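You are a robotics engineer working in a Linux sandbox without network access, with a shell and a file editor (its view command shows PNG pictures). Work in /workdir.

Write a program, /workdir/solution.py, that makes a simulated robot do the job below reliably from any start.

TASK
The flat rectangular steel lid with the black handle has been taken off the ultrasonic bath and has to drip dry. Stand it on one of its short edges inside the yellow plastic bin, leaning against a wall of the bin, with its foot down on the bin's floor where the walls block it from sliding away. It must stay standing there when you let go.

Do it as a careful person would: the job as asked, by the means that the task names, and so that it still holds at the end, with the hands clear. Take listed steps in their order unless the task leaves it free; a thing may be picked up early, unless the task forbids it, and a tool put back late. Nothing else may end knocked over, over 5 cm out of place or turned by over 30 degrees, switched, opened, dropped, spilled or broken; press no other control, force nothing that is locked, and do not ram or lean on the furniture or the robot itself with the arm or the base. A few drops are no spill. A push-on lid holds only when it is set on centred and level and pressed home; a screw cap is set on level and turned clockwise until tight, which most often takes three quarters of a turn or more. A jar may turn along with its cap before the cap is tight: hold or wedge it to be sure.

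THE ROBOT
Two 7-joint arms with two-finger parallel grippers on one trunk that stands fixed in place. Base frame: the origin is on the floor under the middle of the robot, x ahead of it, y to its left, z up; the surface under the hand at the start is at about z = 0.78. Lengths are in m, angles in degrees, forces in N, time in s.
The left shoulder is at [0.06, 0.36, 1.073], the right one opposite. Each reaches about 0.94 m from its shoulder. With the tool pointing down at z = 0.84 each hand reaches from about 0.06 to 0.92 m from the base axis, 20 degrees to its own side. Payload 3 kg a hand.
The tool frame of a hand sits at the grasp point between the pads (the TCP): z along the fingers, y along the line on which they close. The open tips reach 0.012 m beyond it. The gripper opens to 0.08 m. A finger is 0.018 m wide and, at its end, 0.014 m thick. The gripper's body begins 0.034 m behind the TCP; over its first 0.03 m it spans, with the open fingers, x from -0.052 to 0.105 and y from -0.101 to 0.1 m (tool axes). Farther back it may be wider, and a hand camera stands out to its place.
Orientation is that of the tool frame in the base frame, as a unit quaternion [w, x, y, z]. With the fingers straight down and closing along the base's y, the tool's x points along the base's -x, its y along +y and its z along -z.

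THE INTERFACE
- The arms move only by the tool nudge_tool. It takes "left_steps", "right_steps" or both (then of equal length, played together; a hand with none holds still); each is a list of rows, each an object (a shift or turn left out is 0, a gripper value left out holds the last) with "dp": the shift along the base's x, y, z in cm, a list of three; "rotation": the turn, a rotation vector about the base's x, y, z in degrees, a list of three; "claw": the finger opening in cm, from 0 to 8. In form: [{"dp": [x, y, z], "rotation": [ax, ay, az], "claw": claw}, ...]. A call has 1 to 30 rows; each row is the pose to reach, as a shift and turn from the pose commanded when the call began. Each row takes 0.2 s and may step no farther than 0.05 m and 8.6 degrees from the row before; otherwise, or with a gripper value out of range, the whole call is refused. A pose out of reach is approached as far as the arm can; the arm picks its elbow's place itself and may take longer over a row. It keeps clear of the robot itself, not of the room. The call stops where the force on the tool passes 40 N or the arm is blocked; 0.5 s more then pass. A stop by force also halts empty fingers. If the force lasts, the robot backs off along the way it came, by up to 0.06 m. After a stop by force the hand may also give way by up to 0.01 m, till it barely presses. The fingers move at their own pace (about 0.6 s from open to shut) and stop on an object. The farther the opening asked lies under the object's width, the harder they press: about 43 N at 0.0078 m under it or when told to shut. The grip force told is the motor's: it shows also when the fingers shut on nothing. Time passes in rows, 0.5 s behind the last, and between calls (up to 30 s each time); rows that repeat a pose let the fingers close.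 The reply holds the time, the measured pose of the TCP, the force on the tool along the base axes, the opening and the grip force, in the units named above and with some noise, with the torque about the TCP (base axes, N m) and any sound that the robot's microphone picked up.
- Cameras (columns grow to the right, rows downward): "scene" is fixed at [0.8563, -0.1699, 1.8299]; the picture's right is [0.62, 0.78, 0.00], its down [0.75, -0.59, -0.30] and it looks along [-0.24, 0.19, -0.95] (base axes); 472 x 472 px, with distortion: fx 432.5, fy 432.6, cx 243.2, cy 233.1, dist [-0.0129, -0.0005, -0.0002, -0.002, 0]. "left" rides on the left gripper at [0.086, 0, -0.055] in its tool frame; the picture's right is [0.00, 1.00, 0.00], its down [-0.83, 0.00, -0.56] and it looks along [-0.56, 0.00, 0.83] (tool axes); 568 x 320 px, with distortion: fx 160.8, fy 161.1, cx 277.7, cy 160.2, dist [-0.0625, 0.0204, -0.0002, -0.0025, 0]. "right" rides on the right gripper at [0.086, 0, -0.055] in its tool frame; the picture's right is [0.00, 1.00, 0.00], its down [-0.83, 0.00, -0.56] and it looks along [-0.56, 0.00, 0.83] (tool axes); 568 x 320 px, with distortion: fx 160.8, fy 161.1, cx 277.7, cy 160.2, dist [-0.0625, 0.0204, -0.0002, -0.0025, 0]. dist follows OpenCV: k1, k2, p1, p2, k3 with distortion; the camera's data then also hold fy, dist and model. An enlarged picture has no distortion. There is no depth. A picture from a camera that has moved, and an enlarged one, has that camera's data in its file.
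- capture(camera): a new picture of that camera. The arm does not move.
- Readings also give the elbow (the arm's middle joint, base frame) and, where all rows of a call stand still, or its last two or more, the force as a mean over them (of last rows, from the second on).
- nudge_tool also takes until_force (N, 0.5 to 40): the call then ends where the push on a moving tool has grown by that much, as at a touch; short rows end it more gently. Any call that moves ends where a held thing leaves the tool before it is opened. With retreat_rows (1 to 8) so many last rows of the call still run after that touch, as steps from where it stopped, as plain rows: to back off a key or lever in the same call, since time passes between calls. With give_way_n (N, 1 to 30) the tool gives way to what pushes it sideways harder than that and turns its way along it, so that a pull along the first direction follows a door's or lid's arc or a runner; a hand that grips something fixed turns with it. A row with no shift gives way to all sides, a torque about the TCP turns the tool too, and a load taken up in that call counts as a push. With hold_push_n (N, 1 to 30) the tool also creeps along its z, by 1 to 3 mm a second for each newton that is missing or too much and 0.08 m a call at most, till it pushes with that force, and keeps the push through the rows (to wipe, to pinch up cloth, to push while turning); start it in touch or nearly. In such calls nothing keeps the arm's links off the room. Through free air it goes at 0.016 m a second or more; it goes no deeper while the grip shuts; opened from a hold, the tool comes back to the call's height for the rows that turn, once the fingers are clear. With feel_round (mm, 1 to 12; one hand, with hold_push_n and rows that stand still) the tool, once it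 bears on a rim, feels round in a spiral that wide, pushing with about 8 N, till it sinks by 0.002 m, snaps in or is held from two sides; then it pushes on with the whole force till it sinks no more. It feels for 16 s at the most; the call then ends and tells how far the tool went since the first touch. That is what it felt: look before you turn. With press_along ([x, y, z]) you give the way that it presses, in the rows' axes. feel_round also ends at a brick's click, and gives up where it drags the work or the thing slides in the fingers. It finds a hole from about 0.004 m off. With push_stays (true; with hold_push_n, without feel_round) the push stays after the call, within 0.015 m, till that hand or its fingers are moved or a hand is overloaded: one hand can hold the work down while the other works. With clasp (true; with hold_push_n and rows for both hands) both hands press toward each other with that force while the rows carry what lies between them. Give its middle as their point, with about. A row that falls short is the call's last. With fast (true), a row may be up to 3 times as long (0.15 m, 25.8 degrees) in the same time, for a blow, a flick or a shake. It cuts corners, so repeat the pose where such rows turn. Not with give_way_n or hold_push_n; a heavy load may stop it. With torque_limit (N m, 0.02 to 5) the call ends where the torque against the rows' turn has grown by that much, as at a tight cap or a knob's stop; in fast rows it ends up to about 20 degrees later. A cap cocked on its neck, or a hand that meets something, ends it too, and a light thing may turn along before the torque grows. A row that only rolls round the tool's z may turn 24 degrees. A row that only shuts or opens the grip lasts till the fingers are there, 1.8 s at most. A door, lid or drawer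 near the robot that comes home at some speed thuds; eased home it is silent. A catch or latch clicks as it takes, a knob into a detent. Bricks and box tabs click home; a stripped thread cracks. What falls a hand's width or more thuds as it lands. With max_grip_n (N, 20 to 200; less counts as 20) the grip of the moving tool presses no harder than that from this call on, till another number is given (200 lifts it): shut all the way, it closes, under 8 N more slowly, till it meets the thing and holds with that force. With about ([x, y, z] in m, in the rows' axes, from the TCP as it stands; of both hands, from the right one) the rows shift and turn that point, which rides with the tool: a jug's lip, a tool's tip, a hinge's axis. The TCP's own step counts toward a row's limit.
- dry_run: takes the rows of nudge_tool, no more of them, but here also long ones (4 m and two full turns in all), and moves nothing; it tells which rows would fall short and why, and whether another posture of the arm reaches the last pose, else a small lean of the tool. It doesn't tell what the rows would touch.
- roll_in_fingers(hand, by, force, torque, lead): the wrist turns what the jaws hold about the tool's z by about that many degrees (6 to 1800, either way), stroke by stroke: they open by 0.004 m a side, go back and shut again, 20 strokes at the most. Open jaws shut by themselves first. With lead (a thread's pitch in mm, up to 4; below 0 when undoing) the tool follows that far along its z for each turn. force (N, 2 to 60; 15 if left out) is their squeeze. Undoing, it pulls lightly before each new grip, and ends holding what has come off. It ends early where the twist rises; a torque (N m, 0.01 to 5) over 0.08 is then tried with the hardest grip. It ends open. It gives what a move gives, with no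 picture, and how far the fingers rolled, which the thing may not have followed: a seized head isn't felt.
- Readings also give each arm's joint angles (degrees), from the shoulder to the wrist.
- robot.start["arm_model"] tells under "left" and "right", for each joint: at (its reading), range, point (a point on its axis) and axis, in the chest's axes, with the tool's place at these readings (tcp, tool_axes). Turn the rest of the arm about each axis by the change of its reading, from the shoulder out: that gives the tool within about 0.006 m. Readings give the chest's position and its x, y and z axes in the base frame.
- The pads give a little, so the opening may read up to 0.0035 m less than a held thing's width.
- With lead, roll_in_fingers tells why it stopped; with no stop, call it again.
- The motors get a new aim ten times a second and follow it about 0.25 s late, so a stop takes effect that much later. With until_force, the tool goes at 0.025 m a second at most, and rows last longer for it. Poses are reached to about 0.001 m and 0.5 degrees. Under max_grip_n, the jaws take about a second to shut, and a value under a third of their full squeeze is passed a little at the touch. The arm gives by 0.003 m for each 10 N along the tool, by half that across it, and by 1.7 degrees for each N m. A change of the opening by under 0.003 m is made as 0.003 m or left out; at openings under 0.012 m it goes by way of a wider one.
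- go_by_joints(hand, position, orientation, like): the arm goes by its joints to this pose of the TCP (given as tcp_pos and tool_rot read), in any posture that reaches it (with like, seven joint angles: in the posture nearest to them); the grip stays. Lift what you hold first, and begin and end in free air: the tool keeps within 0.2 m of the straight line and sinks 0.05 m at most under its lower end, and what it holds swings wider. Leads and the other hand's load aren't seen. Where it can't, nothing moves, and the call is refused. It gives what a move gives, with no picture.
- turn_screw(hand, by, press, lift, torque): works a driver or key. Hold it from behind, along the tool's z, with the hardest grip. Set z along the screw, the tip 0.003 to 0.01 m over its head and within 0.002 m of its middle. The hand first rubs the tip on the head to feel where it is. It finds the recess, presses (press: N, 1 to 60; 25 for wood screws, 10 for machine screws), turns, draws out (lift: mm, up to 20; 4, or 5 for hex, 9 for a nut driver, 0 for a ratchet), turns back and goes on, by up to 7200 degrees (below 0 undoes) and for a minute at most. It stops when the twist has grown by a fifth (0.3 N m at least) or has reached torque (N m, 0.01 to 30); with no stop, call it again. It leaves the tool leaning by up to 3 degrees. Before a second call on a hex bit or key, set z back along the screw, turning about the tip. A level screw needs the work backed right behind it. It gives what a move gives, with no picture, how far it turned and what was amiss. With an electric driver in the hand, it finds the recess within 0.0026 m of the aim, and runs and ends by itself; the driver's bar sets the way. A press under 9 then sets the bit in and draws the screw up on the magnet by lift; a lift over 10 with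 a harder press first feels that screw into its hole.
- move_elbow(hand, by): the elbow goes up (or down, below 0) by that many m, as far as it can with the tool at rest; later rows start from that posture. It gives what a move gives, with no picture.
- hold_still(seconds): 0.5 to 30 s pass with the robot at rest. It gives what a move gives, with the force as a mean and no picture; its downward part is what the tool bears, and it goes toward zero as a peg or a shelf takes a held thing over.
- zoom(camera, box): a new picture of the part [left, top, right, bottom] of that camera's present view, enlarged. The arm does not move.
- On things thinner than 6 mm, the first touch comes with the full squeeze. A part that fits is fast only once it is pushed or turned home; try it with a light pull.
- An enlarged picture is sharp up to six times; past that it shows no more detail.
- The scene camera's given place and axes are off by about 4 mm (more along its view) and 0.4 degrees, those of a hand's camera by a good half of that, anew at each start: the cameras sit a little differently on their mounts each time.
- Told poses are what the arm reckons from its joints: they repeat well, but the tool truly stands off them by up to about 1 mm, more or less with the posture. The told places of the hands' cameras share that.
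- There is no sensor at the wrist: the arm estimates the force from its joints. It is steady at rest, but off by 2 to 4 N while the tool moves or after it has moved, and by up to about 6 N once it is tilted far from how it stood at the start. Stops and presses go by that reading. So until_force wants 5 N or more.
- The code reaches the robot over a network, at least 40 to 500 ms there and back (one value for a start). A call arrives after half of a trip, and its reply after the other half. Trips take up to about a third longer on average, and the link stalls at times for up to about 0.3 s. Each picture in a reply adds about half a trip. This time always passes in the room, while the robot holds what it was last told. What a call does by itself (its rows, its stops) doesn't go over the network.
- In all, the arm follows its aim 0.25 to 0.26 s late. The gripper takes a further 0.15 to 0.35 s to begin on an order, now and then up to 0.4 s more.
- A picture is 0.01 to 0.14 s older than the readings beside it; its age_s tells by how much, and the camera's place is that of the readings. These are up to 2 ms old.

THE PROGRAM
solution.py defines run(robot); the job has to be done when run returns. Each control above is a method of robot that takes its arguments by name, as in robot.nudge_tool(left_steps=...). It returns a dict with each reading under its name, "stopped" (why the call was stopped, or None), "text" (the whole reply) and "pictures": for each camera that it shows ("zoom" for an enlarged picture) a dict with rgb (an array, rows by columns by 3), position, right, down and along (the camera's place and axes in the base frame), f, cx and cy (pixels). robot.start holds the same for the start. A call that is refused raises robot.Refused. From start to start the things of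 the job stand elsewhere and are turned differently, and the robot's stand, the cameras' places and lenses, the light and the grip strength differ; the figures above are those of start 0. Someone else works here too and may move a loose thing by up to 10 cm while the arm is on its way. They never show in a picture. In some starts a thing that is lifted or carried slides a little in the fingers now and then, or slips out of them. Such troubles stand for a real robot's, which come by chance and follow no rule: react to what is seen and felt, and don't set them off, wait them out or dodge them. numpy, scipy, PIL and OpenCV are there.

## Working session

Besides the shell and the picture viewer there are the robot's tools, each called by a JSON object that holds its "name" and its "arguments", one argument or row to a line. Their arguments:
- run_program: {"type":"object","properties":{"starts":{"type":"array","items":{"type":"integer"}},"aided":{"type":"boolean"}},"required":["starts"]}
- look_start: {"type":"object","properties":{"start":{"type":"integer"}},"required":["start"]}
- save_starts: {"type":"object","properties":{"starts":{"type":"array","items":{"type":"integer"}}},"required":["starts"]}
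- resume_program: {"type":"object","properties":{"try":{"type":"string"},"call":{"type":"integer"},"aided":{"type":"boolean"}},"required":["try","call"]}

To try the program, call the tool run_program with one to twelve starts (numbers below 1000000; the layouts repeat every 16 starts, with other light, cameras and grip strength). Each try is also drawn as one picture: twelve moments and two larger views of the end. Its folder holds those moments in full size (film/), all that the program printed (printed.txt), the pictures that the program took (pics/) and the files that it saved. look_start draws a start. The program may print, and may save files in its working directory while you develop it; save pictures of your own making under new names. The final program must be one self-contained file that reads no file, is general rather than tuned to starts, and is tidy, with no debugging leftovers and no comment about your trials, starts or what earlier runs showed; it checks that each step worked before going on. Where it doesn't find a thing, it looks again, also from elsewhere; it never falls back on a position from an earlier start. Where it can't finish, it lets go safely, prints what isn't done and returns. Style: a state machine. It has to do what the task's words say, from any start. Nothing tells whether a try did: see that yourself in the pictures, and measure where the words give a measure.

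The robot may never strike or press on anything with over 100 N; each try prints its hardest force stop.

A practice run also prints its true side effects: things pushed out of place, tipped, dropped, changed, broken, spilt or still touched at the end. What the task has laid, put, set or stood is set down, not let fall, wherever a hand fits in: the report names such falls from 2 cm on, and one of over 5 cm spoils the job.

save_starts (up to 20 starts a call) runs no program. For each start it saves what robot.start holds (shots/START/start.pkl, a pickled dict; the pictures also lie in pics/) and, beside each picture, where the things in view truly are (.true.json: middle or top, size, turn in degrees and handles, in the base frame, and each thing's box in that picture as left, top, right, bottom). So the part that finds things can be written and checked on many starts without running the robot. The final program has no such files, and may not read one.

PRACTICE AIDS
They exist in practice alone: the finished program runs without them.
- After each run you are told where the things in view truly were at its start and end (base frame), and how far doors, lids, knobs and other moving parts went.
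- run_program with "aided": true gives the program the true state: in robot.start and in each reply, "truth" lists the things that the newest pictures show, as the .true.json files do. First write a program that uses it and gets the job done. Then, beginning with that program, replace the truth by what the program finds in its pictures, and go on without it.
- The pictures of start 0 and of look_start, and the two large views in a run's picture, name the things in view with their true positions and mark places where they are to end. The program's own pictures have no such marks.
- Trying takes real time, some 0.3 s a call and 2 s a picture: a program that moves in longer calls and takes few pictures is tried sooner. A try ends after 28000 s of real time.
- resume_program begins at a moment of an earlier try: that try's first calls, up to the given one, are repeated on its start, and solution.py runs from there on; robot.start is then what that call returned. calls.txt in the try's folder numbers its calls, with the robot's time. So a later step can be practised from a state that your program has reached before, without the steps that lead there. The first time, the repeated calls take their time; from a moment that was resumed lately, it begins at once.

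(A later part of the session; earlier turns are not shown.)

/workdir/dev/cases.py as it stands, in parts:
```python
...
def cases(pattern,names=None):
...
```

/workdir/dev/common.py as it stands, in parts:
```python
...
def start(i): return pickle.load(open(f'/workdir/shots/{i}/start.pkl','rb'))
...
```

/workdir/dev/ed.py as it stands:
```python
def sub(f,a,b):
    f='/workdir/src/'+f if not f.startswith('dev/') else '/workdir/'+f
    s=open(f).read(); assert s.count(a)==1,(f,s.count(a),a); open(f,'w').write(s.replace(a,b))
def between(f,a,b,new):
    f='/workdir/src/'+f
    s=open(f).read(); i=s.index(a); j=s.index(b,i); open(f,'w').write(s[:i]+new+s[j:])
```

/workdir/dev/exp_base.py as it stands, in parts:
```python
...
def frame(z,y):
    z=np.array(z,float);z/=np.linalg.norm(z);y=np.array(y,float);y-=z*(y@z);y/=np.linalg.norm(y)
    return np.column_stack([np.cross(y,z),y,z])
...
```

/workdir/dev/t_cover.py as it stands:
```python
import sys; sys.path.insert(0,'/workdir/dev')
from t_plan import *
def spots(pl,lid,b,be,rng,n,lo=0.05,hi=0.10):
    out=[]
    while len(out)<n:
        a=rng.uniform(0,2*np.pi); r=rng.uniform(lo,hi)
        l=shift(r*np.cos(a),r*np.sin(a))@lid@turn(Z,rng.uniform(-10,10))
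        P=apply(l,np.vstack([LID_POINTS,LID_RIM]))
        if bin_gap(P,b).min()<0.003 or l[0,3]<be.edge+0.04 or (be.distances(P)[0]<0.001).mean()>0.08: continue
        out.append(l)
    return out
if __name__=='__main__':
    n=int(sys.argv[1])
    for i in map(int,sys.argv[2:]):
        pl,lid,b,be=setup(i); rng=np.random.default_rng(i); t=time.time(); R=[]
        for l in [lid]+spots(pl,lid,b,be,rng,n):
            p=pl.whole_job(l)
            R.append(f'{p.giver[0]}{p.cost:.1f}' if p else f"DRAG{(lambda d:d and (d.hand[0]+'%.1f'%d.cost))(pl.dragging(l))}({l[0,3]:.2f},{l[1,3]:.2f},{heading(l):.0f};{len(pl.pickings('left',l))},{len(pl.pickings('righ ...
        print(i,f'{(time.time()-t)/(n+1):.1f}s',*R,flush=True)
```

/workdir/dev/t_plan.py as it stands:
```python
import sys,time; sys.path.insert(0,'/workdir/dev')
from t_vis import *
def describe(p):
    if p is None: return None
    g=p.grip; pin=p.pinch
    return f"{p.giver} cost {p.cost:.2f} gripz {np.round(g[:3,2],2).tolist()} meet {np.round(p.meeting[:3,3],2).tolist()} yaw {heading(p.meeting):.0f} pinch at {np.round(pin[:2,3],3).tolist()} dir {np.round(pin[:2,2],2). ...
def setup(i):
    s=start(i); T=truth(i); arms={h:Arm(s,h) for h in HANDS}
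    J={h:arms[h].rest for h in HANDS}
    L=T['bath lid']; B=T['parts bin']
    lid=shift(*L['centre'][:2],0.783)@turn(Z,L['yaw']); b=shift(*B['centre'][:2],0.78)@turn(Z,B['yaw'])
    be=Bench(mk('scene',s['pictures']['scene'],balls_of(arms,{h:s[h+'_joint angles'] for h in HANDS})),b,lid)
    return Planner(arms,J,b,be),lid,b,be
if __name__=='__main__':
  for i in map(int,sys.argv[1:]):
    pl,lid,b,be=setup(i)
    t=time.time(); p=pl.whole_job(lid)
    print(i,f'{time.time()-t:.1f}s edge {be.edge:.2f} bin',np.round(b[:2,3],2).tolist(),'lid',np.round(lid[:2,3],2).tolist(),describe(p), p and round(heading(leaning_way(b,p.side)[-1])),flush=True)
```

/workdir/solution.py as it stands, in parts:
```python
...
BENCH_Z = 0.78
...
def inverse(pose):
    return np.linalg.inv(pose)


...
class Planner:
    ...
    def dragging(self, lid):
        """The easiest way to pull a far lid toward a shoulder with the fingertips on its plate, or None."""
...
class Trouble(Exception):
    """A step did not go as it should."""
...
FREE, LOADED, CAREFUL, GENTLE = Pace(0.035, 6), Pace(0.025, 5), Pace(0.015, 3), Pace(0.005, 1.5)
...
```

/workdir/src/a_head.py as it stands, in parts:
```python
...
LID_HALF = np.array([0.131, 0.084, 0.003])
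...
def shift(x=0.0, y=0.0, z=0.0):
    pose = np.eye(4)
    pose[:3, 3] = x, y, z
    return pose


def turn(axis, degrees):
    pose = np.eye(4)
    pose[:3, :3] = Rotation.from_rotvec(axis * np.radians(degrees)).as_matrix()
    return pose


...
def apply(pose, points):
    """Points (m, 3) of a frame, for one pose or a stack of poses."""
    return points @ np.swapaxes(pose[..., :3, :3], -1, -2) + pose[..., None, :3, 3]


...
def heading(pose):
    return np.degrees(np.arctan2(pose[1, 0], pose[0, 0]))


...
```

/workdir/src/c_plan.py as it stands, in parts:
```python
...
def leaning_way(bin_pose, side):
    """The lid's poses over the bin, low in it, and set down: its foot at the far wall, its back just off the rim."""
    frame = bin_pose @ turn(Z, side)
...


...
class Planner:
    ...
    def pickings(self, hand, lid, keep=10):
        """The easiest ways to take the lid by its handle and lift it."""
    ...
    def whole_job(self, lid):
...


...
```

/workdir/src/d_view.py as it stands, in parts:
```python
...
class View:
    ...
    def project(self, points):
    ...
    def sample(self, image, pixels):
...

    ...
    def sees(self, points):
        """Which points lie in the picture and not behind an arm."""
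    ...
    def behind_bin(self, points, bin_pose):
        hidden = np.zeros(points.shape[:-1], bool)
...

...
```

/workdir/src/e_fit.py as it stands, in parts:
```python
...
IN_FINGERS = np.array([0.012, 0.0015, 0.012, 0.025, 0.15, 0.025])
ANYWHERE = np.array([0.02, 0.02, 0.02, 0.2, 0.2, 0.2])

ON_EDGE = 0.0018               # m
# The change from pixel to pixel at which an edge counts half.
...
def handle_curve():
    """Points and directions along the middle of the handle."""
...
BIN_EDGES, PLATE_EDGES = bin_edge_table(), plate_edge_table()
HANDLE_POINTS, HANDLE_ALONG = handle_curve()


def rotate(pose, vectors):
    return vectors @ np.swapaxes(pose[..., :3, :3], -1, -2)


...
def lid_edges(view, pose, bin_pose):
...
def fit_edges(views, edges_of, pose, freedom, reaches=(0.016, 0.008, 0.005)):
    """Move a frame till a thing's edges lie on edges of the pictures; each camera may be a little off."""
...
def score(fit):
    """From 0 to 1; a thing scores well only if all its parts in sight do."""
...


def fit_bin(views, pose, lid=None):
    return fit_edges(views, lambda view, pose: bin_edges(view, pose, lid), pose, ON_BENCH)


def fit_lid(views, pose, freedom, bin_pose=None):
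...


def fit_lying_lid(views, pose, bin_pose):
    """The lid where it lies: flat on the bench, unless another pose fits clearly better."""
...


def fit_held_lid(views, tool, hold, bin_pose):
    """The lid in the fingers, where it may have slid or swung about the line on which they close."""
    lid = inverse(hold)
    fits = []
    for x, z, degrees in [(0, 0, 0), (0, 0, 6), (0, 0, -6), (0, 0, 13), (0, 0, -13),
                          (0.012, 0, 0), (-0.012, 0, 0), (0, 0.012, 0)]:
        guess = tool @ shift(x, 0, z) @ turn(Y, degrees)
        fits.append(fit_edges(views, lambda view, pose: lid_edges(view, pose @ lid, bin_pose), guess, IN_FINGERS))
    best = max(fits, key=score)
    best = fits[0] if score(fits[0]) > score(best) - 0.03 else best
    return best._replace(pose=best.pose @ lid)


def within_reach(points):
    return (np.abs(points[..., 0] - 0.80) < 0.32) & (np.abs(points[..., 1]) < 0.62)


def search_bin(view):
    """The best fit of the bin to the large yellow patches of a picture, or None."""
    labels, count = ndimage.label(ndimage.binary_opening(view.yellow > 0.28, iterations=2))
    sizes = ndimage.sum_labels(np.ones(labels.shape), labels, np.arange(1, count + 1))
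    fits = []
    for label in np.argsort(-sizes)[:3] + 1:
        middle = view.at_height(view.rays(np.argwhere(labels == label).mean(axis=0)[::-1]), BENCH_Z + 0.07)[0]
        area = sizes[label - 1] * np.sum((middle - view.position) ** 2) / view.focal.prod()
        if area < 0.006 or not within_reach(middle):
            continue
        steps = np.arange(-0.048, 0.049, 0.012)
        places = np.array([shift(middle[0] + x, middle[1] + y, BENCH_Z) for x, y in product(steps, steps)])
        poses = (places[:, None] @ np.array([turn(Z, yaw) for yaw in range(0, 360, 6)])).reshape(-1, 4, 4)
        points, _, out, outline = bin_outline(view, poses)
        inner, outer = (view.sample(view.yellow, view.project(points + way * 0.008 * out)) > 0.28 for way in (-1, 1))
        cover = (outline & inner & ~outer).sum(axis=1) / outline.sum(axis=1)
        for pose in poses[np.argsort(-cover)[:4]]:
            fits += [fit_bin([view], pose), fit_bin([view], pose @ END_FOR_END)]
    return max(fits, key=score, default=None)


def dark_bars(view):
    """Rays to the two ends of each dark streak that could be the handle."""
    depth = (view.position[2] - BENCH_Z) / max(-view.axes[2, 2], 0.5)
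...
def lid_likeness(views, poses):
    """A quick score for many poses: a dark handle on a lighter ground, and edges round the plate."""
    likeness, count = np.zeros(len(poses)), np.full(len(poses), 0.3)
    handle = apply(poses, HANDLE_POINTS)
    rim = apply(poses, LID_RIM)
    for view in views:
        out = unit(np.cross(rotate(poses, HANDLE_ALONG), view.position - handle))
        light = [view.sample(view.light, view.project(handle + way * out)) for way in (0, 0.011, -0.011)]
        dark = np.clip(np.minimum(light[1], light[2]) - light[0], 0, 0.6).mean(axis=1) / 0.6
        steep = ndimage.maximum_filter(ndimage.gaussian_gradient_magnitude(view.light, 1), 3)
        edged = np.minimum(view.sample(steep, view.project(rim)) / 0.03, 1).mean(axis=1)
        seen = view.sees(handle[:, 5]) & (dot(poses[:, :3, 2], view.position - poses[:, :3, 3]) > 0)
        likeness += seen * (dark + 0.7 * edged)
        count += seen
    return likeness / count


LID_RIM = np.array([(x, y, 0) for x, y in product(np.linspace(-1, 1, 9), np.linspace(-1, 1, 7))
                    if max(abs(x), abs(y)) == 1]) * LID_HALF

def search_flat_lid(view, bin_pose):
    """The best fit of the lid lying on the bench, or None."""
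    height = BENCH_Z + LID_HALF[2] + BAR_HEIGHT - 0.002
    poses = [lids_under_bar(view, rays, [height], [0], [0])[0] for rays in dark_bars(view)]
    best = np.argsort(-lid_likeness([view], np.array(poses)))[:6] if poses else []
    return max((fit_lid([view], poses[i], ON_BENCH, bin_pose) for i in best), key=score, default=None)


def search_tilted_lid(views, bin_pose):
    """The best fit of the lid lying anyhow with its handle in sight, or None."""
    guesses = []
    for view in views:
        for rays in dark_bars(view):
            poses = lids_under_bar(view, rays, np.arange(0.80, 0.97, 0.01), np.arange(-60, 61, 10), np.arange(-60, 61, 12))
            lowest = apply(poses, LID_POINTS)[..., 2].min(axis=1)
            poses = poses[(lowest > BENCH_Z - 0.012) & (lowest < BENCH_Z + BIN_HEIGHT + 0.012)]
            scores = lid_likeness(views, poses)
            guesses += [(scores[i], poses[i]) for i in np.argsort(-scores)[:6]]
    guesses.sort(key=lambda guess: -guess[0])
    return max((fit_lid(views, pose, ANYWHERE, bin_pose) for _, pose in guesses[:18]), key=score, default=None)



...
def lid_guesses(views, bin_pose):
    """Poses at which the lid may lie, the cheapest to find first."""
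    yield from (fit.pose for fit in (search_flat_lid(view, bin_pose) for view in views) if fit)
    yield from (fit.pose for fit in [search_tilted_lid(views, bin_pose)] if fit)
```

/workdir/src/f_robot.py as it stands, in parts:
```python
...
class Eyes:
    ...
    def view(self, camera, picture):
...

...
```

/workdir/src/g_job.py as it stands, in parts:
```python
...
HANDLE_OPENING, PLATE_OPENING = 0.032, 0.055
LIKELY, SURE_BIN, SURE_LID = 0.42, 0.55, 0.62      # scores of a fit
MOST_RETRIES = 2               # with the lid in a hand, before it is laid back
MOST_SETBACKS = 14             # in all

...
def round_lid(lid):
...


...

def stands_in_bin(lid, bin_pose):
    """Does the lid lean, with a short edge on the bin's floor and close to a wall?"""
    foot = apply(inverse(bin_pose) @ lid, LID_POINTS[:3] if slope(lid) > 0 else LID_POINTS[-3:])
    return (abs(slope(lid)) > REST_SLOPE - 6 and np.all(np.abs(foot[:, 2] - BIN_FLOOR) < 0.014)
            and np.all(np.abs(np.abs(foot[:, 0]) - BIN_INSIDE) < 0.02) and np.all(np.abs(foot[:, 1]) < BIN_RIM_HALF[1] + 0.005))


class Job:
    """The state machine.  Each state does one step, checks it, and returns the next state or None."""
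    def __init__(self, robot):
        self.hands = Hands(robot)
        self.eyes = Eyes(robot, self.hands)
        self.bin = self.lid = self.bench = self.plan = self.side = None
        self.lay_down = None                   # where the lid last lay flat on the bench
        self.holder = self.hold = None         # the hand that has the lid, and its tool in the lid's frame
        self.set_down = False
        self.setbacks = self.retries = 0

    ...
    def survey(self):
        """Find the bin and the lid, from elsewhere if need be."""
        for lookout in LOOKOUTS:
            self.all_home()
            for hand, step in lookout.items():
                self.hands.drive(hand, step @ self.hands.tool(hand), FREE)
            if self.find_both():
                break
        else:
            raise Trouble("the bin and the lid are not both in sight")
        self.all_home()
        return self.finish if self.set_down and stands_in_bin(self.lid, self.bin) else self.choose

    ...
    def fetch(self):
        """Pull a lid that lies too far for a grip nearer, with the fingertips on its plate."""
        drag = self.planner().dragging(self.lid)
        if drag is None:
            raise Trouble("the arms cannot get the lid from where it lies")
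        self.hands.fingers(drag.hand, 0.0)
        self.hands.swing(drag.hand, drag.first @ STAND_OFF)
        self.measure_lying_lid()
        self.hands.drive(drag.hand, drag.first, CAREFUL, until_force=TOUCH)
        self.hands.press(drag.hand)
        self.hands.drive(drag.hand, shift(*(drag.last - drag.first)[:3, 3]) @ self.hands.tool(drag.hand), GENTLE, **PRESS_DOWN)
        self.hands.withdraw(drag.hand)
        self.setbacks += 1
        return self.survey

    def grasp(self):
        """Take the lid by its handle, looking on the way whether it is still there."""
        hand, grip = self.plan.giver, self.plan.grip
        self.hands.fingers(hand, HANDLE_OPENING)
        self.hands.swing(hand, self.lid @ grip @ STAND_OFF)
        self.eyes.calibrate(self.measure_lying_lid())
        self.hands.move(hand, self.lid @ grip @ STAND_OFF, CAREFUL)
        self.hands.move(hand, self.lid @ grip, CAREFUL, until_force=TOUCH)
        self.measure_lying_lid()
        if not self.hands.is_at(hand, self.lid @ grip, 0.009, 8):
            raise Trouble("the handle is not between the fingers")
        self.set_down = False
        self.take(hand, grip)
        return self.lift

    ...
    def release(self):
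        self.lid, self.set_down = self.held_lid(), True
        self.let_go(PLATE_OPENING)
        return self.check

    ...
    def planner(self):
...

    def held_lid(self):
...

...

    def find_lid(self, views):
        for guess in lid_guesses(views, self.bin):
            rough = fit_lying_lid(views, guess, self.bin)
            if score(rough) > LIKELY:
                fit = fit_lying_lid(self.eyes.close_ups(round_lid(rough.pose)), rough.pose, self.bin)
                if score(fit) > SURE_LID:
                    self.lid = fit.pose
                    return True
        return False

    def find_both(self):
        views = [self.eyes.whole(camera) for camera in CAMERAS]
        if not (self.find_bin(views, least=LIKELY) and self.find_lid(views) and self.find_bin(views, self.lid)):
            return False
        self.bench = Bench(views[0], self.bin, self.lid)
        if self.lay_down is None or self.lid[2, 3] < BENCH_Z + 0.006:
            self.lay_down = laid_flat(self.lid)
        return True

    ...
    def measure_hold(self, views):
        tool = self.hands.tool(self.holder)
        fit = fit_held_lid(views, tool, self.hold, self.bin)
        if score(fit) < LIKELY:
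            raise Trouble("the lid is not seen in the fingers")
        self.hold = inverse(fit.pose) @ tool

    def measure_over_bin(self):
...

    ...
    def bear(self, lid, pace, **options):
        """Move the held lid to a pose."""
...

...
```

{"name": "run_program", "arguments": {
  "starts": [0,1,3,4,9,13],
  "aided": true
}}

```text
start 0: the program ran to its end; ended at 155 s after 126 calls; force stops 0; side effects: none; picture: runs/014_start0/film.png
truly, at the start (base frame, m): bath lid middle [0.763, 0.251, 0.796], turned -154.0 degrees; parts bin middle [0.744, -0.153, 0.842], turned 51.0 degrees; valve spring middle [0.722, -0.35, 0.805], turned -90.0 degrees; valve spring middle [0.722, -0.392, 0.805], turned -50.0 degrees; engine valve middle [0.78, -0.35, 0.835], turned -90.0 degrees; engine valve middle [0.78, -0.392, 0.835], turned -90.0 degrees; valve spring middle [0.722, -0.434, 0.805], turned -10.0 degrees; engine valve middle [0.78, -0.434, 0.835], turned -90.0 degrees; valve spring middle [0.722, -0.476, 0.805], turned 30.0 degrees; engine valve middle [0.78, -0.476, 0.835], turned -90.0 degrees; long steel tray middle [0.75, -0.45, 0.791], turned -90.0 degrees
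truly, at the end (base frame, m): bath lid middle [0.729, -0.174, 0.882], turned -128.0 degrees; parts bin middle [0.743, -0.156, 0.842], turned 52.0 degrees; valve spring middle [0.722, -0.35, 0.805], turned -90.0 degrees; valve spring middle [0.722, -0.392, 0.805], turned -50.0 degrees; valve spring middle [0.722, -0.434, 0.805], turned -10.0 degrees
truly, parts that move: measure button slides from 0 (shut) to 4 (open) mm: -0 at the start, -0 to -0 on the way, -0 at the end; tester probe slides from 0 (shut) to 110 (open) mm: 0 at the start, 0 to 0 on the way, 0 at the end; air valve lever turns from 0 (shut) to 90 (open) degrees: 0 at the start, 0 to 0 on the way, 0 at the end; rinse water lever turns from 0 (shut) to 80 (open) degrees: 0 at the start, 0 to 0 on the way, 0 at the end; air pressure selector turns from -45 (shut) to 45 (open) degrees: 45 at the start, 45 to 45 on the way, 45 at the end; blow-off hood turns from 0 (shut) to 105 (open) degrees: -0 at the start, -0 to -0 on the way, -0 at the end; blow-off stop button slides from 0 (shut) to 4 (open) mm: -0 at the start, -0 to -0 on the way, -0 at the end
Setback in carry: injected drop at 0.3 | Setback in lift: the left hand did not arrive: stopped in row 5 (left hand): the held thin | Done: the lid stands in the bin.

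start 1: the program ran to its end; ended at 139 s after 126 calls; force stops 0; side effects: none; picture: runs/014_start1/film.png
truly, at the start (base frame, m): bath lid middle [0.829, 0.206, 0.796], turned 113.0 degrees; parts bin middle [0.854, -0.134, 0.842], turned 45.0 degrees
truly, at the end (base frame, m): bath lid middle [0.843, -0.154, 0.882], turned 43.0 degrees; parts bin middle [0.86, -0.14, 0.842], turned 43.0 degrees; valve spring middle [0.722, -0.416, 0.805], turned -90.0 degrees
truly, parts that move: measure button slides from 0 (shut) to 4 (open) mm: -0 at the start, -0 to -0 on the way, -0 at the end; air valve lever turns from 0 (shut) to 90 (open) degrees: 0 at the start, 0 to 0 on the way, 0 at the end; tester probe slides from 0 (shut) to 110 (open) mm: 0 at the start, 0 to 0 on the way, 0 at the end; air pressure selector turns from -45 (shut) to 45 (open) degrees: 45 at the start, 45 to 45 on the way, 45 at the end; blow-off hood turns from 0 (shut) to 105 (open) degrees: -0 at the start, -0 to -0 on the way, -0 at the end; blow-off stop button slides from 0 (shut) to 4 (open) mm: -0 at the start, -0 to -0 on the way, -0 at the end; blow-off start button slides from 0 (shut) to 4 (open) mm: -0 at the start, -0 to -0 on the way, -0 at the end
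Setback in carry: injected drop at 0.3 | Setback in lift: the left hand did not arrive: stopped in row 6 (left hand): the held thin | Done: the lid stands in the bin.

start 3: the program ran to its end; ended at 621 s after 696 calls; force stops 0; side effects: none; picture: runs/014_start3/film.png
truly, at the start (base frame, m): bath lid middle [0.741, 0.333, 0.796], turned -6.0 degrees; parts bin middle [0.82, -0.016, 0.842], turned 140.0 degrees; valve spring middle [0.722, -0.22, 0.805], turned -90.0 degrees; valve spring middle [0.722, -0.262, 0.805], turned -50.0 degrees; engine valve middle [0.78, -0.22, 0.835], turned -90.0 degrees; valve spring middle [0.722, -0.304, 0.805], turned -10.0 degrees; engine valve middle [0.78, -0.262, 0.835], turned -90.0 degrees; engine valve middle [0.78, -0.304, 0.835], turned -90.0 degrees; valve spring middle [0.722, -0.346, 0.805], turned 30.0 degrees
truly, at the end (base frame, m): bath lid middle [0.795, -0.011, 0.882], turned 141.0 degrees; parts bin middle [0.82, -0.016, 0.842], turned 141.0 degrees; valve spring middle [0.722, -0.262, 0.805], turned -50.0 degrees; valve spring middle [0.722, -0.304, 0.805], turned -10.0 degrees; valve spring middle [0.722, -0.22, 0.805], turned -90.0 degrees; valve spring middle [0.722, -0.346, 0.805], turned 30.0 degrees
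truly, parts that move: measure button slides from 0 (shut) to 4 (open) mm: -0 at the start, -0 to -0 on the way, -0 at the end; tester probe slides from 0 (shut) to 110 (open) mm: 0 at the start, 0 to 0 on the way, 0 at the end; air valve lever turns from 0 (shut) to 90 (open) degrees: 0 at the start, 0 to 0 on the way, 0 at the end; rinse water lever turns from 0 (shut) to 80 (open) degrees: 0 at the start, 0 to 0 on the way, 0 at the end; air pressure selector turns from -45 (shut) to 45 (open) degrees: 45 at the start, 45 to 45 on the way, 45 at the end; blow-off stop button slides from 0 (shut) to 4 (open) mm: -0 at the start, -0 to -0 on the way, -0 at the end; blow-off hood turns from 0 (shut) to 105 (open) degrees: -0 at the start, -0 to -0 on the way, -0 at the end; blow-off start button slides from 0 (shut) to 4 (open) mm: -0 at the start, -0 to -0 on the way, -0 at the end
Setback in carry: injected drop at 1.0 | Setback in survey: the bin and the lid are not both in sight | Setback in survey: the bin and the lid are not both in sight | Setback in survey: the bin and the lid are not both in sight | Setback in grasp: the lid is no longer where it lay | Setback in survey: the bin and the lid are not both in sight | Setback in survey: the bin and the lid are not both in sight | Setback in survey: the bin and the lid are not both in sight | Setback in survey: the bin and the lid are not both in sight | Setback in grasp: the lid is no longer where it lay | Setback in survey: the bin and the lid are not both in sight | Setback in grasp: the lid is no longer where it lay | Setback in survey: the bin and the lid are not both in sight | Setback in survey: the bin and the lid are not both in sight | Setback in grasp: the lid is no longer where it lay | Not done: the lid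 does not stand in the bin.

start 4: the program ran to its end; ended at 237 s after 249 calls; force stops 0; side effects: none; picture: runs/014_start4/film.png
truly, at the start (base frame, m): bath lid middle [0.742, 0.259, 0.796], turned -96.0 degrees; parts bin middle [0.808, -0.105, 0.842], turned -111.0 degrees
truly, at the end (base frame, m): bath lid middle [0.784, -0.119, 0.882], turned -111.0 degrees; parts bin middle [0.807, -0.104, 0.842], turned -111.0 degrees; valve spring middle [0.722, -0.282, 0.805], turned -90.0 degrees; valve spring middle [0.722, -0.324, 0.805], turned -50.0 degrees; valve spring middle [0.722, -0.366, 0.805], turned -10.0 degrees; valve spring middle [0.722, -0.408, 0.805], turned 30.0 degrees
truly, parts that move: tester probe slides from 0 (shut) to 110 (open) mm: 0 at the start, 0 to 0 on the way, 0 at the end; air valve lever turns from 0 (shut) to 90 (open) degrees: 0 at the start, 0 to 0 on the way, 0 at the end; air pressure selector turns from -45 (shut) to 45 (open) degrees: 45 at the start, 45 to 45 on the way, 45 at the end; measure button slides from 0 (shut) to 4 (open) mm: -0 at the start, -0 to -0 on the way, -0 at the end
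Setback in carry: injected drop at 1.0 | Setback in fetch: the arms cannot get the lid from where it lies | Setback in fetch: the arms cannot get the lid from where it lies | Setback in fetch: the arms cannot get the lid from where it lies | Setback in fetch: the arms cannot get the lid from where it lies | Setback in fetch: the arms cannot get the lid from where it lies | Setback in fetch: the arms cannot get the lid from where it lies | Setback in fetch: the arms cannot get the lid from where it lies | Setback in fetch: the arms cannot get the lid from where it lies | Setback in fetch: the arms cannot get the lid from where it lies | Setback in fetch: the arms cannot get the lid from where it lies | Setback in fetch: the arms cannot get the lid from where it lies | Setback in fetch: the arms cannot get the lid from where it lies | Setback in fetch: the arms cannot get the lid from where it lies | Setback in fetch: the arms cannot get the lid from where it lies | Not done: the lid does not stand in the bin.

start 9: the program ran to its end; ended at 558 s after 663 calls; force stops 0; side effects: sonic lid on the floor; picture: runs/014_start9/film.png
truly, at the start (base frame, m): bath lid middle [0.677, 0.088, 0.796], turned -4.0 degrees; parts bin middle [0.755, -0.162, 0.842], turned 170.0 degrees
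truly, at the end (base frame, m): bath lid middle [0.252, -0.177, 0.013], turned -165.0 degrees; parts bin middle [0.758, -0.163, 0.842], turned 170.0 degrees; valve spring middle [0.672, -0.349, 0.805], turned -90.0 degrees; valve spring middle [0.672, -0.391, 0.805], turned -50.0 degrees; valve spring middle [0.672, -0.433, 0.805], turned -10.0 degrees; engine valve middle [0.73, -0.349, 0.835], turned -90.0 degrees; engine valve middle [0.73, -0.391, 0.835], turned -90.0 degrees; valve spring middle [0.672, -0.475, 0.805], turned 30.0 degrees; engine valve middle [0.73, -0.433, 0.835], turned -92.0 degrees
truly, parts that move: air pressure selector turns from -45 (shut) to 45 (open) degrees: 45 at the start, 45 to 45 on the way, 45 at the end; air valve lever turns from 0 (shut) to 90 (open) degrees: 0 at the start, 0 to 0 on the way, 0 at the end; tester probe slides from 0 (shut) to 110 (open) mm: 0 at the start, 0 to 0 on the way, 0 at the end; measure button slides from 0 (shut) to 4 (open) mm: -0 at the start, -0 to -0 on the way, -0 at the end
Setback in carry: injected drop at 0.6 | Setback in survey: the bin and the lid are not both in sight | Setback in grasp: the right hand did not arrive: out of reach | Setback in survey: the bin and the lid are not both in sight | Setback in survey: the bin and the lid are not both in sight | Setback in survey: the bin and the lid are not both in sight | Setback in survey: the bin and the lid are not both in sight | Setback in survey: the bin and the lid are not both in sight | Setback in survey: the bin and the lid are not both in sight | Setback in fetch: the arms cannot get the lid from where it lies | Setback in fetch: the arms cannot get the lid from where it lies | Setback in survey: the bin and the lid are not both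 in sight | Setback in survey: the bin and the lid are not both in sight | Setback in survey: the bin and the lid are not both in sight | Setback in survey: the bin and the lid are not both in sight | Not done: the lid does not stand in the bin.

start 13: the program ran to its end; ended at 183 s after 125 calls; force stops 0; side effects: none; picture: runs/014_start13/film.png
truly, at the start (base frame, m): bath lid middle [0.791, 0.061, 0.796], turned -4.0 degrees; parts bin middle [0.833, -0.168, 0.842], turned 76.0 degrees; valve spring middle [0.744, -0.38, 0.805], turned -90.0 degrees; valve spring middle [0.744, -0.422, 0.805], turned -50.0 degrees
truly, at the end (base frame, m): bath lid middle [0.827, -0.191, 0.882], turned 76.0 degrees; parts bin middle [0.833, -0.169, 0.842], turned 76.0 degrees; valve spring middle [0.744, -0.38, 0.805], turned -90.0 degrees
truly, parts that move: air pressure selector turns from -45 (shut) to 45 (open) degrees: 45 at the start, 45 to 45 on the way, 45 at the end; air valve lever turns from 0 (shut) to 90 (open) degrees: 0 at the start, 0 to 0 on the way, 0 at the end; tester probe slides from 0 (shut) to 110 (open) mm: 0 at the start, 0 to 0 on the way, 0 at the end; measure button slides from 0 (shut) to 4 (open) mm: -0 at the start, -0 to -0 on the way, -0 at the end; blow-off hood turns from 0 (shut) to 105 (open) degrees: -0 at the start, -0 to -0 on the way, -0 at the end; blow-off stop button slides from 0 (shut) to 4 (open) mm: -0 at the start, -0 to -0 on the way, -0 at the end; blow-off start button slides from 0 (shut) to 4 (open) mm: -0 at the start, -0 to -0 on the way, -0 at the end
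Setback in carry: injected drop at 0.6 | Setback in lift: the left hand did not arrive: stopped in row 8 (left hand): the held thin | Done: the lid stands in the bin.
```

```bash
cd /workdir; for s in 0 1 13; do echo == $s; sed -n '/injected/,/PLAN/p' runs/014_start$s/out.txt | grep 'fit_lying\|PLAN' | cut -c1-150; done; for s in 3 9; do echo == $s; sed -n '/injected/,$p' runs/014_start$s/out.txt | grep 'fit_lying\|PLAN' | awk '$4>0.58 || /PLAN/' | cut -c1-150 | head -12; done
```

```text
== 0
    #46 fit_lying_lid slr 0.93 0.92/0.93/0.93 [0.655, 0.102, 0.783] hd 55 sl -0.0  ERR [-1.3  0.1 -0.5] -0.2
    #49 fit_lying_lid slr 0.86 0.81/0.82/0.96 [0.656, 0.102, 0.783] hd 55 sl -0.0  ERR [-0.5  0.3 -0.5] -0.3
  PLAN left cost 0.91 gripz [0.0, 0.0, -1.0] meet [0.76, 0.09, 0.99] yaw -100 pinch [0.112, 0.0] dir [-1.0, 0.0] edge 0.624 cpu 3.7
== 1
    #46 fit_lying_lid slr 0.90 0.89/0.90/0.91 [0.668, 0.041, 0.783] hd 130 sl 0.0  ERR [-2.   1.4 -0.5] 0.3
    #49 fit_lying_lid slr 0.86 0.79/0.84/0.95 [0.669, 0.041, 0.783] hd 130 sl 0.0  ERR [-0.5  1.1 -0.5] 0.3
  PLAN left cost 0.90 gripz [0.0, 0.0, -1.0] meet [0.7, 0.02, 0.99] yaw -120 pinch [0.112, 0.0] dir [-1.0, 0.0] edge 0.624 cpu 2.6
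== 13
    #45 fit_lying_lid slr 0.87 0.84/0.88/0.88 [0.806, 0.081, 0.783] hd 77 sl -0.0  ERR [-2.2  1.8 -0.5] 0.7
    #48 fit_lying_lid slr 0.81 0.81/0.79/0.83 [0.808, 0.08, 0.783] hd 77 sl 0.0  ERR [-0.4  1.2 -0.5] 0.6
  PLAN left cost 2.94 gripz [-0.21, 0.17, -0.96] meet [0.82, 0.09, 0.99] yaw -100 pinch [0.112, 0.0] dir [-1.0, 0.0] edge 0.676 cpu 2.5
== 3
    #46 fit_lying_lid slr 0.73 0.78/0.62/0.81 [1.04, -0.427, 0.783] hd -84 sl -0.0  ERR [ 245.2 -415.9  -86.5] -45.2
    #49 fit_lying_lid slr 0.66 0.80/0.58/0.62 [0.943, -0.377, 0.783] hd -177 sl 0.0  ERR [ 148.5 -366.   -86.5] 42.2
    #52 fit_lying_lid slr 0.73 0.80/0.64/0.76 [0.778, -0.311, 0.783] hd 92 sl -0.0  ERR [ -17.1 -299.6  -86.5] -48.7
    #55 fit_lying_lid slr 0.60 0.55/0.57/0.69 [0.781, -0.309, 0.783] hd 90 sl -0.0  ERR [ -14.  -298.4  -86.5] -51.4
    #55 fit_lying_lid slr 0.74 0.64/0.90/0.69 [0.819, -0.136, 0.924] hd -95 sl -47.3  ERR [  24.8 -134.4   49.9] -55.6
    #58 fit_lying_lid slr 0.59 0.53/0.83/0.47 [0.821, -0.129, 0.926] hd -93 sl -47.8  ERR [  27.2 -126.8   51.8] -54.2
    #63 fit_lying_lid slr 0.73 0.69/0.89/0.63 [0.807, -0.235, 0.783] hd -90 sl -0.0  ERR [  12.1 -224.   -86.5] -51.1
    #66 fit_lying_lid slr 0.59 0.52/0.87/0.46 [0.808, -0.235, 0.783] hd -90 sl -0.0  ERR [  13.5 -224.4  -86.5] -50.6
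    #66 fit_lying_lid slr 0.70 0.69/0.61/0.83 [1.153, -0.491, 0.783] hd 79 sl -0.0  ERR [ 358.4 -480.   -86.5] -61.8
    #72 fit_lying_lid slr 0.68 0.63/0.67/0.75 [1.02, -0.294, 0.783] hd -88 sl 0.0  ERR [ 224.7 -282.6  -86.5] -48.6
    #82 fit_lying_lid slr 0.69 0.73/0.58/0.76 [1.04, -0.414, 0.783] hd -85 sl 0.0  ERR [ 245.2 -403.2  -86.5] -46.2
    #85 fit_lying_lid slr 0.64 0.66/0.49/0.80 [1.094, -0.086, 0.783] hd 97 sl 0.0  ERR [298.6 -75.2 -86.5] -44.5
== 9
    #45 fit_lying_lid slr 0.65 0.66/0.53/0.77 [0.73, -0.452, 0.783] hd 90 sl -0.0  ERR [ 478.  -274.7  782.5] 75.1
    #48 fit_lying_lid slr 0.59 0.60/0.48/0.72 [0.728, -0.451, 0.783] hd 90 sl 0.0  ERR [ 476.4 -274.1  782.5] 75.3
    #48 fit_lying_lid slr 0.78 0.86/0.65/0.84 [1.124, -0.466, 0.791] hd 145 sl 4.1  ERR [ 872.7 -290.1  790.6] -49.7
    #50 fit_lying_lid slr 0.73 0.78/0.57/0.88 [1.047, -0.28, 0.783] hd 101 sl 0.0  ERR [ 794.6 -103.2  782.5] 86.0
    #53 fit_lying_lid slr 0.72 0.71/0.80/0.67 [0.97, -0.32, 0.884] hd 133 sl 20.7  ERR [ 726.8 -139.6  879.8] -61.8
    #61 fit_lying_lid slr 0.69 0.70/0.66/0.72 [0.727, -0.448, 0.783] hd 92 sl 0.0  ERR [ 475.3 -271.5  782.5] 76.8
    #64 fit_lying_lid slr 0.60 0.63/0.49/0.68 [0.728, -0.451, 0.783] hd 91 sl 0.0  ERR [ 476.  -274.   782.5] 75.6
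    #64 fit_lying_lid slr 0.64 0.63/0.45/0.91 [1.103, -0.426, 0.783] hd 120 sl 0.0  ERR [ 851.4 -249.2  782.5] -75.1
    #66 fit_lying_lid slr 0.64 0.83/0.58/0.55 [0.857, -0.437, 0.783] hd -180 sl -0.0  ERR [ 604.7 -260.4  782.5] -14.5
    #69 fit_lying_lid slr 0.66 0.50/0.72/0.82 [0.76, -0.436, 0.783] hd 88 sl -0.0  ERR [ 508.  -259.5  782.5] 72.9
    #79 fit_lying_lid slr 0.74 0.76/0.67/0.80 [0.728, -0.445, 0.783] hd 91 sl -0.0  ERR [ 476.4 -268.3  782.5] 75.5
    #82 fit_lying_lid slr 0.61 0.63/0.55/0.66 [0.73, -0.447, 0.783] hd 91 sl 0.0  ERR [ 477.9 -269.7  782.5] 75.7
```

```bash
cd /workdir; cat > dev/t_plain.py <<'E'
import sys; sys.path.insert(0,'/workdir/dev')
from cases import *
FACE=np.array([(x,y,LID_HALF[2]) for x,y in product(np.linspace(-.115,.115,13),np.linspace(-.068,.068,9)) if abs(x)>.07 or abs(y)>.045])
def plain(views,pose,b,lim):
    n=k=0
    steps=0.005*np.array([X,-X,Y,-Y])
    for v in views:
        P=apply(pose,FACE); keep=v.sees(P)&~v.behind_bin(P,b)
        l=v.sample(v.light,v.project(apply(pose,(FACE[:,None]+steps).reshape(-1,3)))).reshape(-1,4)
        n+=keep.sum(); k=k+np.array([(keep&(np.ptp(l,axis=1)<m)).sum() for m in lim])
    return (k+1)/(n+1)
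R={True:[],False:[]}
for pat in sys.argv[1:]:
  cnt={}
  for c in cases(pat,['fit_lying_lid','fit_lid']):
    T=c['T'].get('bath lid'); e=np.linalg.norm(apply(c['pose'],np.array([[0,0,.0125]]))[0]-T['centre'])
    if 0.012<e<0.1: continue
    good=e<0.012; cnt[c['run'],good]=cnt.get((c['run'],good),0)+1
    if cnt[c['run'],good]>(6 if good else 60): continue
    R[good].append(plain(c['V'](),c['pose'],c['args'][-1],[.05,.08,.12,.2]))
np.set_printoptions(precision=2)
for g in R: print(g,len(R[g])); print(np.percentile(R[g],[0,2,10,50,90,98,100],axis=0).T)
E
python dev/t_plain.py '013_*' '014_*'
```

```text
True 96
[[0.34 0.41 0.52 0.71 0.85 0.9  0.91]
 [0.52 0.62 0.7  0.88 0.97 0.99 1.  ]
 [0.7  0.73 0.8  0.94 1.   1.   1.  ]
 [0.82 0.85 0.88 0.97 1.   1.   1.  ]]
False 180
[[0.08 0.12 0.15 0.36 0.47 0.52 0.62]
 [0.17 0.2  0.25 0.45 0.57 0.67 0.77]
 [0.21 0.26 0.38 0.53 0.64 0.77 0.91]
 [0.27 0.33 0.49 0.67 0.76 0.85 0.96]]
```

```bash
cd /workdir; python - <<'E'
import sys; sys.path.insert(0,'dev')
from ed import *
sub('e_fit.py','''def fit_bin(views''','''def plainness(views, lid, bin_pose):
    """The share of the plate's face in sight that shows no edges, as it should."""
    points = apply(lid, PLATE_FACE)
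    around = points[:, None] + 0.005 * rotate(lid, np.array([X, -X, Y, -Y]))
    plain = [np.ptp(view.sample(view.light, view.project(around)), axis=1)[view.sees(points) & ~view.behind_bin(points, bin_pose)]
             < 0.12 for view in views]
    return np.mean(np.concatenate([[False], *plain]))


def fit_bin(views''')
sub('e_fit.py','''HANDLE_POINTS, HANDLE_ALONG = handle_curve()
''','''HANDLE_POINTS, HANDLE_ALONG = handle_curve()
PLATE_RIM = np.array([(x, y, 0) for x, y in product(np.linspace(-1, 1, 9), np.linspace(-1, 1, 7))
                      if max(abs(x), abs(y)) == 1]) * LID_HALF
PLATE_FACE = np.array([(x, y, 1) for x, y in product(np.linspace(-0.88, 0.88, 13), np.linspace(-0.8, 0.8, 9))
                       if max(abs(x), abs(y)) > 0.55]) * LID_HALF
''')
between('e_fit.py','LID_RIM = np','def search_flat_lid','')
sub('e_fit.py','apply(poses, LID_RIM)','apply(poses, PLATE_RIM)')
sub('dev/t_cover.py','LID_RIM','PLATE_RIM')
sub('e_fit.py','''def search_tilted_lid(''','''def search_standing_lid(views, bin_pose):
    """The best fit of the lid leaning in the bin."""
    poses = [leaning_way(bin_pose @ shift(y=y), side)[-1] for side, y in product((0, 180), (-0.02, 0.0, 0.02))]
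    return max((fit_lid(views, pose, ANYWHERE, bin_pose) for pose in poses), key=score)


def search_tilted_lid(''')
sub('e_fit.py','''    yield from (fit.pose for fit in [search_tilted''','''    yield search_standing_lid(views, bin_pose).pose
    yield from (fit.pose for fit in [search_tilted''')
sub('e_fit.py','''default=None)



def bin_guesses''','''default=None)


def bin_guesses''')
between('g_job.py','    def find_lid(','    def find_both','''    def find_lid(self, views):
        """Look closely at each place where the lid may be, and take the most convincing one."""
        best, lid = PLAUSIBLE, None
        for guess in lid_guesses(views, self.bin):
            rough = fit_lying_lid(views, guess, self.bin)
            if score(rough) * plainness(views, rough.pose, self.bin) > LIKELY:
                close_ups = self.eyes.close_ups(round_lid(rough.pose))
                fit = fit_lying_lid(close_ups, rough.pose, self.bin)
                belief = score(fit) * plainness(close_ups, fit.pose, self.bin)
                if score(fit) > SURE_LID and belief > best:
                    best, lid = belief, fit.pose
            if best > CONVINCING:
                break
        self.lid = lid
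        return lid is not None

''')
sub('g_job.py','''MOST_RETRIES =''','''PLAUSIBLE, CONVINCING = 0.50, 0.68                  # the lid's score times its plainness
MOST_RETRIES =''')
sub('g_job.py','''        self.set_down = False
        self.setbacks''','''        self.setbacks''')
sub('g_job.py','''        self.set_down = False
        self.take''','''        self.take''')
sub('g_job.py','self.set_down and ','')
sub('g_job.py','self.lid, self.set_down = self.held_lid(), True','self.lid = self.held_lid()')
E
cat > /tmp/t2.py <<'E'
import sys; sys.path.insert(0,'/workdir/dev')
from t_plan import *
for i in range(16):
    pl,lid,b,be=setup(i); o=[]
    for l in [leaning_way(b,s)[-1] for s in (0,180)]+[b@shift(z=0.128)@turn(Z,20)]:
        p=pl.whole_job(l); o.append(f"{heading(l):.0f}:{len(pl.pickings('left',l))},{len(pl.pickings('right',l))} {p and p.giver[0]} {p and round(p.cost,1)}")
    print(i,*o,sep=' | ')
E
OMP_NUM_THREADS=1 python /tmp/t2.py
```

```text
0 | 51:0,6 r 10.9 | -129:0,4 r 8.3 | 71:10,10 l 5.0
1 | 45:0,0 None None | -135:0,0 None None | 65:0,10 None None
2 | 76:0,0 None None | -104:0,0 None None | 96:0,10 r 4.9
3 | 140:0,0 None None | -40:0,0 None None | 160:10,10 r 2.5
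4 | -111:0,0 None None | 69:0,4 r 8.8 | -91:6,10 r 4.2
5 | 106:0,0 None None | -74:0,0 None None | 126:2,4 r 7.3
6 | 107:2,8 r 3.1 | -73:10,4 l 3.9 | 127:10,10 l 2.0
7 | 92:0,10 r 3.0 | -88:0,6 r 3.9 | 112:2,10 r 1.8
8 | -10:0,6 r 7.4 | 170:0,0 None None | 10:2,10 r 4.3
9 | 170:0,8 r 3.7 | -10:0,10 r 3.5 | -170:10,10 r 2.1
10 | 175:0,4 None None | -5:0,10 None None | -165:6,10 l 6.6
11 | -132:0,0 None None | 48:0,0 None None | -112:0,0 None None
12 | 128:0,4 r 4.7 | -52:4,4 r 4.2 | 148:10,10 r 2.1
13 | 76:0,8 None None | -104:0,0 None None | 96:0,10 r 3.8
14 | 143:0,2 r 6.8 | -37:0,6 r 4.3 | 163:8,10 r 2.0
15 | -81:0,0 None None | 99:0,0 None None | -61:0,0 None None
```

```bash
cd /workdir; python - <<'E'
import sys; sys.path.insert(0,'dev')
from ed import *
between('e_fit.py','def fit_held_lid','def within_reach','''def fit_held_lid(views, tool, hold, bin_pose):
    """The lid in the fingers, where it may have slid or swung about the line on which they close."""
    lid = inverse(hold)

    def fit_from(slip):
        return fit_edges(views, lambda view, pose: lid_edges(view, pose @ lid, bin_pose), tool @ slip, IN_FINGERS)

    unmoved = fit_from(np.eye(4))
    best = max(map(fit_from, SMALL_SLIPS), key=score)
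    if max(score(best), score(unmoved)) < 0.65:
        best = max(best, *map(fit_from, LARGE_SLIPS), key=score)
    best = unmoved if score(unmoved) > score(best) - 0.03 else best
    return best._replace(pose=best.pose @ lid)


''')
sub('e_fit.py','''ON_EDGE = ''','''# How the lid may have moved in the tool's frame.
SMALL_SLIPS = [turn(Y, angle) for angle in (6, -6, 13, -13)] + [shift(0.012), shift(-0.012), shift(z=0.012)]
LARGE_SLIPS = [turn(Y, angle) for angle in (21, -21, 30, -30)] + [shift(0.026), shift(-0.026)]

ON_EDGE = ''')
sub('g_job.py','''LIKELY, SURE_BIN, SURE_LID = 0.42, 0.55, 0.62      # scores of a fit
PLAUSIBLE, CONVINCING = 0.50, 0.68                  # the lid's score times its plainness
''','''LIKELY, SURE_HOLD, SURE_BIN, SURE_LID = 0.42, 0.50, 0.55, 0.62     # scores of a fit
PLAUSIBLE, CONVINCING = 0.50, 0.68                                 # the lid's score times its plainness
''')
sub('g_job.py','''        if score(fit) < LIKELY:
            raise Trouble("the lid is not seen''','''        if score(fit) < SURE_HOLD:
            raise Trouble("the lid is not seen''')
sub('g_job.py','''        self.setbacks += 1
        if state == self.give_up:''','''        self.setbacks += 3 if state in (self.survey, self.fetch) else 1
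        if state == self.give_up:''')
sub('g_job.py','''        drag = self.planner().dragging(self.lid)
''','''        drag = self.planner().dragging(self.lid) if lies_flat(self.lid) else None
''')
sub('g_job.py','self.lid[2, 3] < BENCH_Z + 0.006:','lies_flat(self.lid):')
sub('g_job.py','''def stands_in_bin(''','''def lies_flat(lid):
    return lid[2, 3] < BENCH_Z + 0.008


def stands_in_bin(''')
E
cat > dev/force_fault.py <<'E'

_lower=Job.lower; _n=[0]
def lower(self):
    _n[0]+=1
    k=int(round(self.hands.robot.start['left_tcp_pos'][0]*1e4))%3
    if k==0 and _n[0]==1: self.bin=shift(0.04,0.06)@self.bin@turn(Z,10)
    if k==0 and _n[0]==2: self.bin=shift(-0.015,0.02)@self.bin
    if k==2 and _n[0]<=3:
        self.measure_over_bin(); self.bear(leaning_way(self.bin,self.side)[1],CAREFUL)
        raise Trouble('injected')
    if k==1:
        self.setbacks+=6; raise Trouble('injected, for good')
    return _lower(self)
Job.lower=lower
E
cat src/*.py dev/harness.py dev/force_fault.py > solution.py
```

```text
(no output)
```

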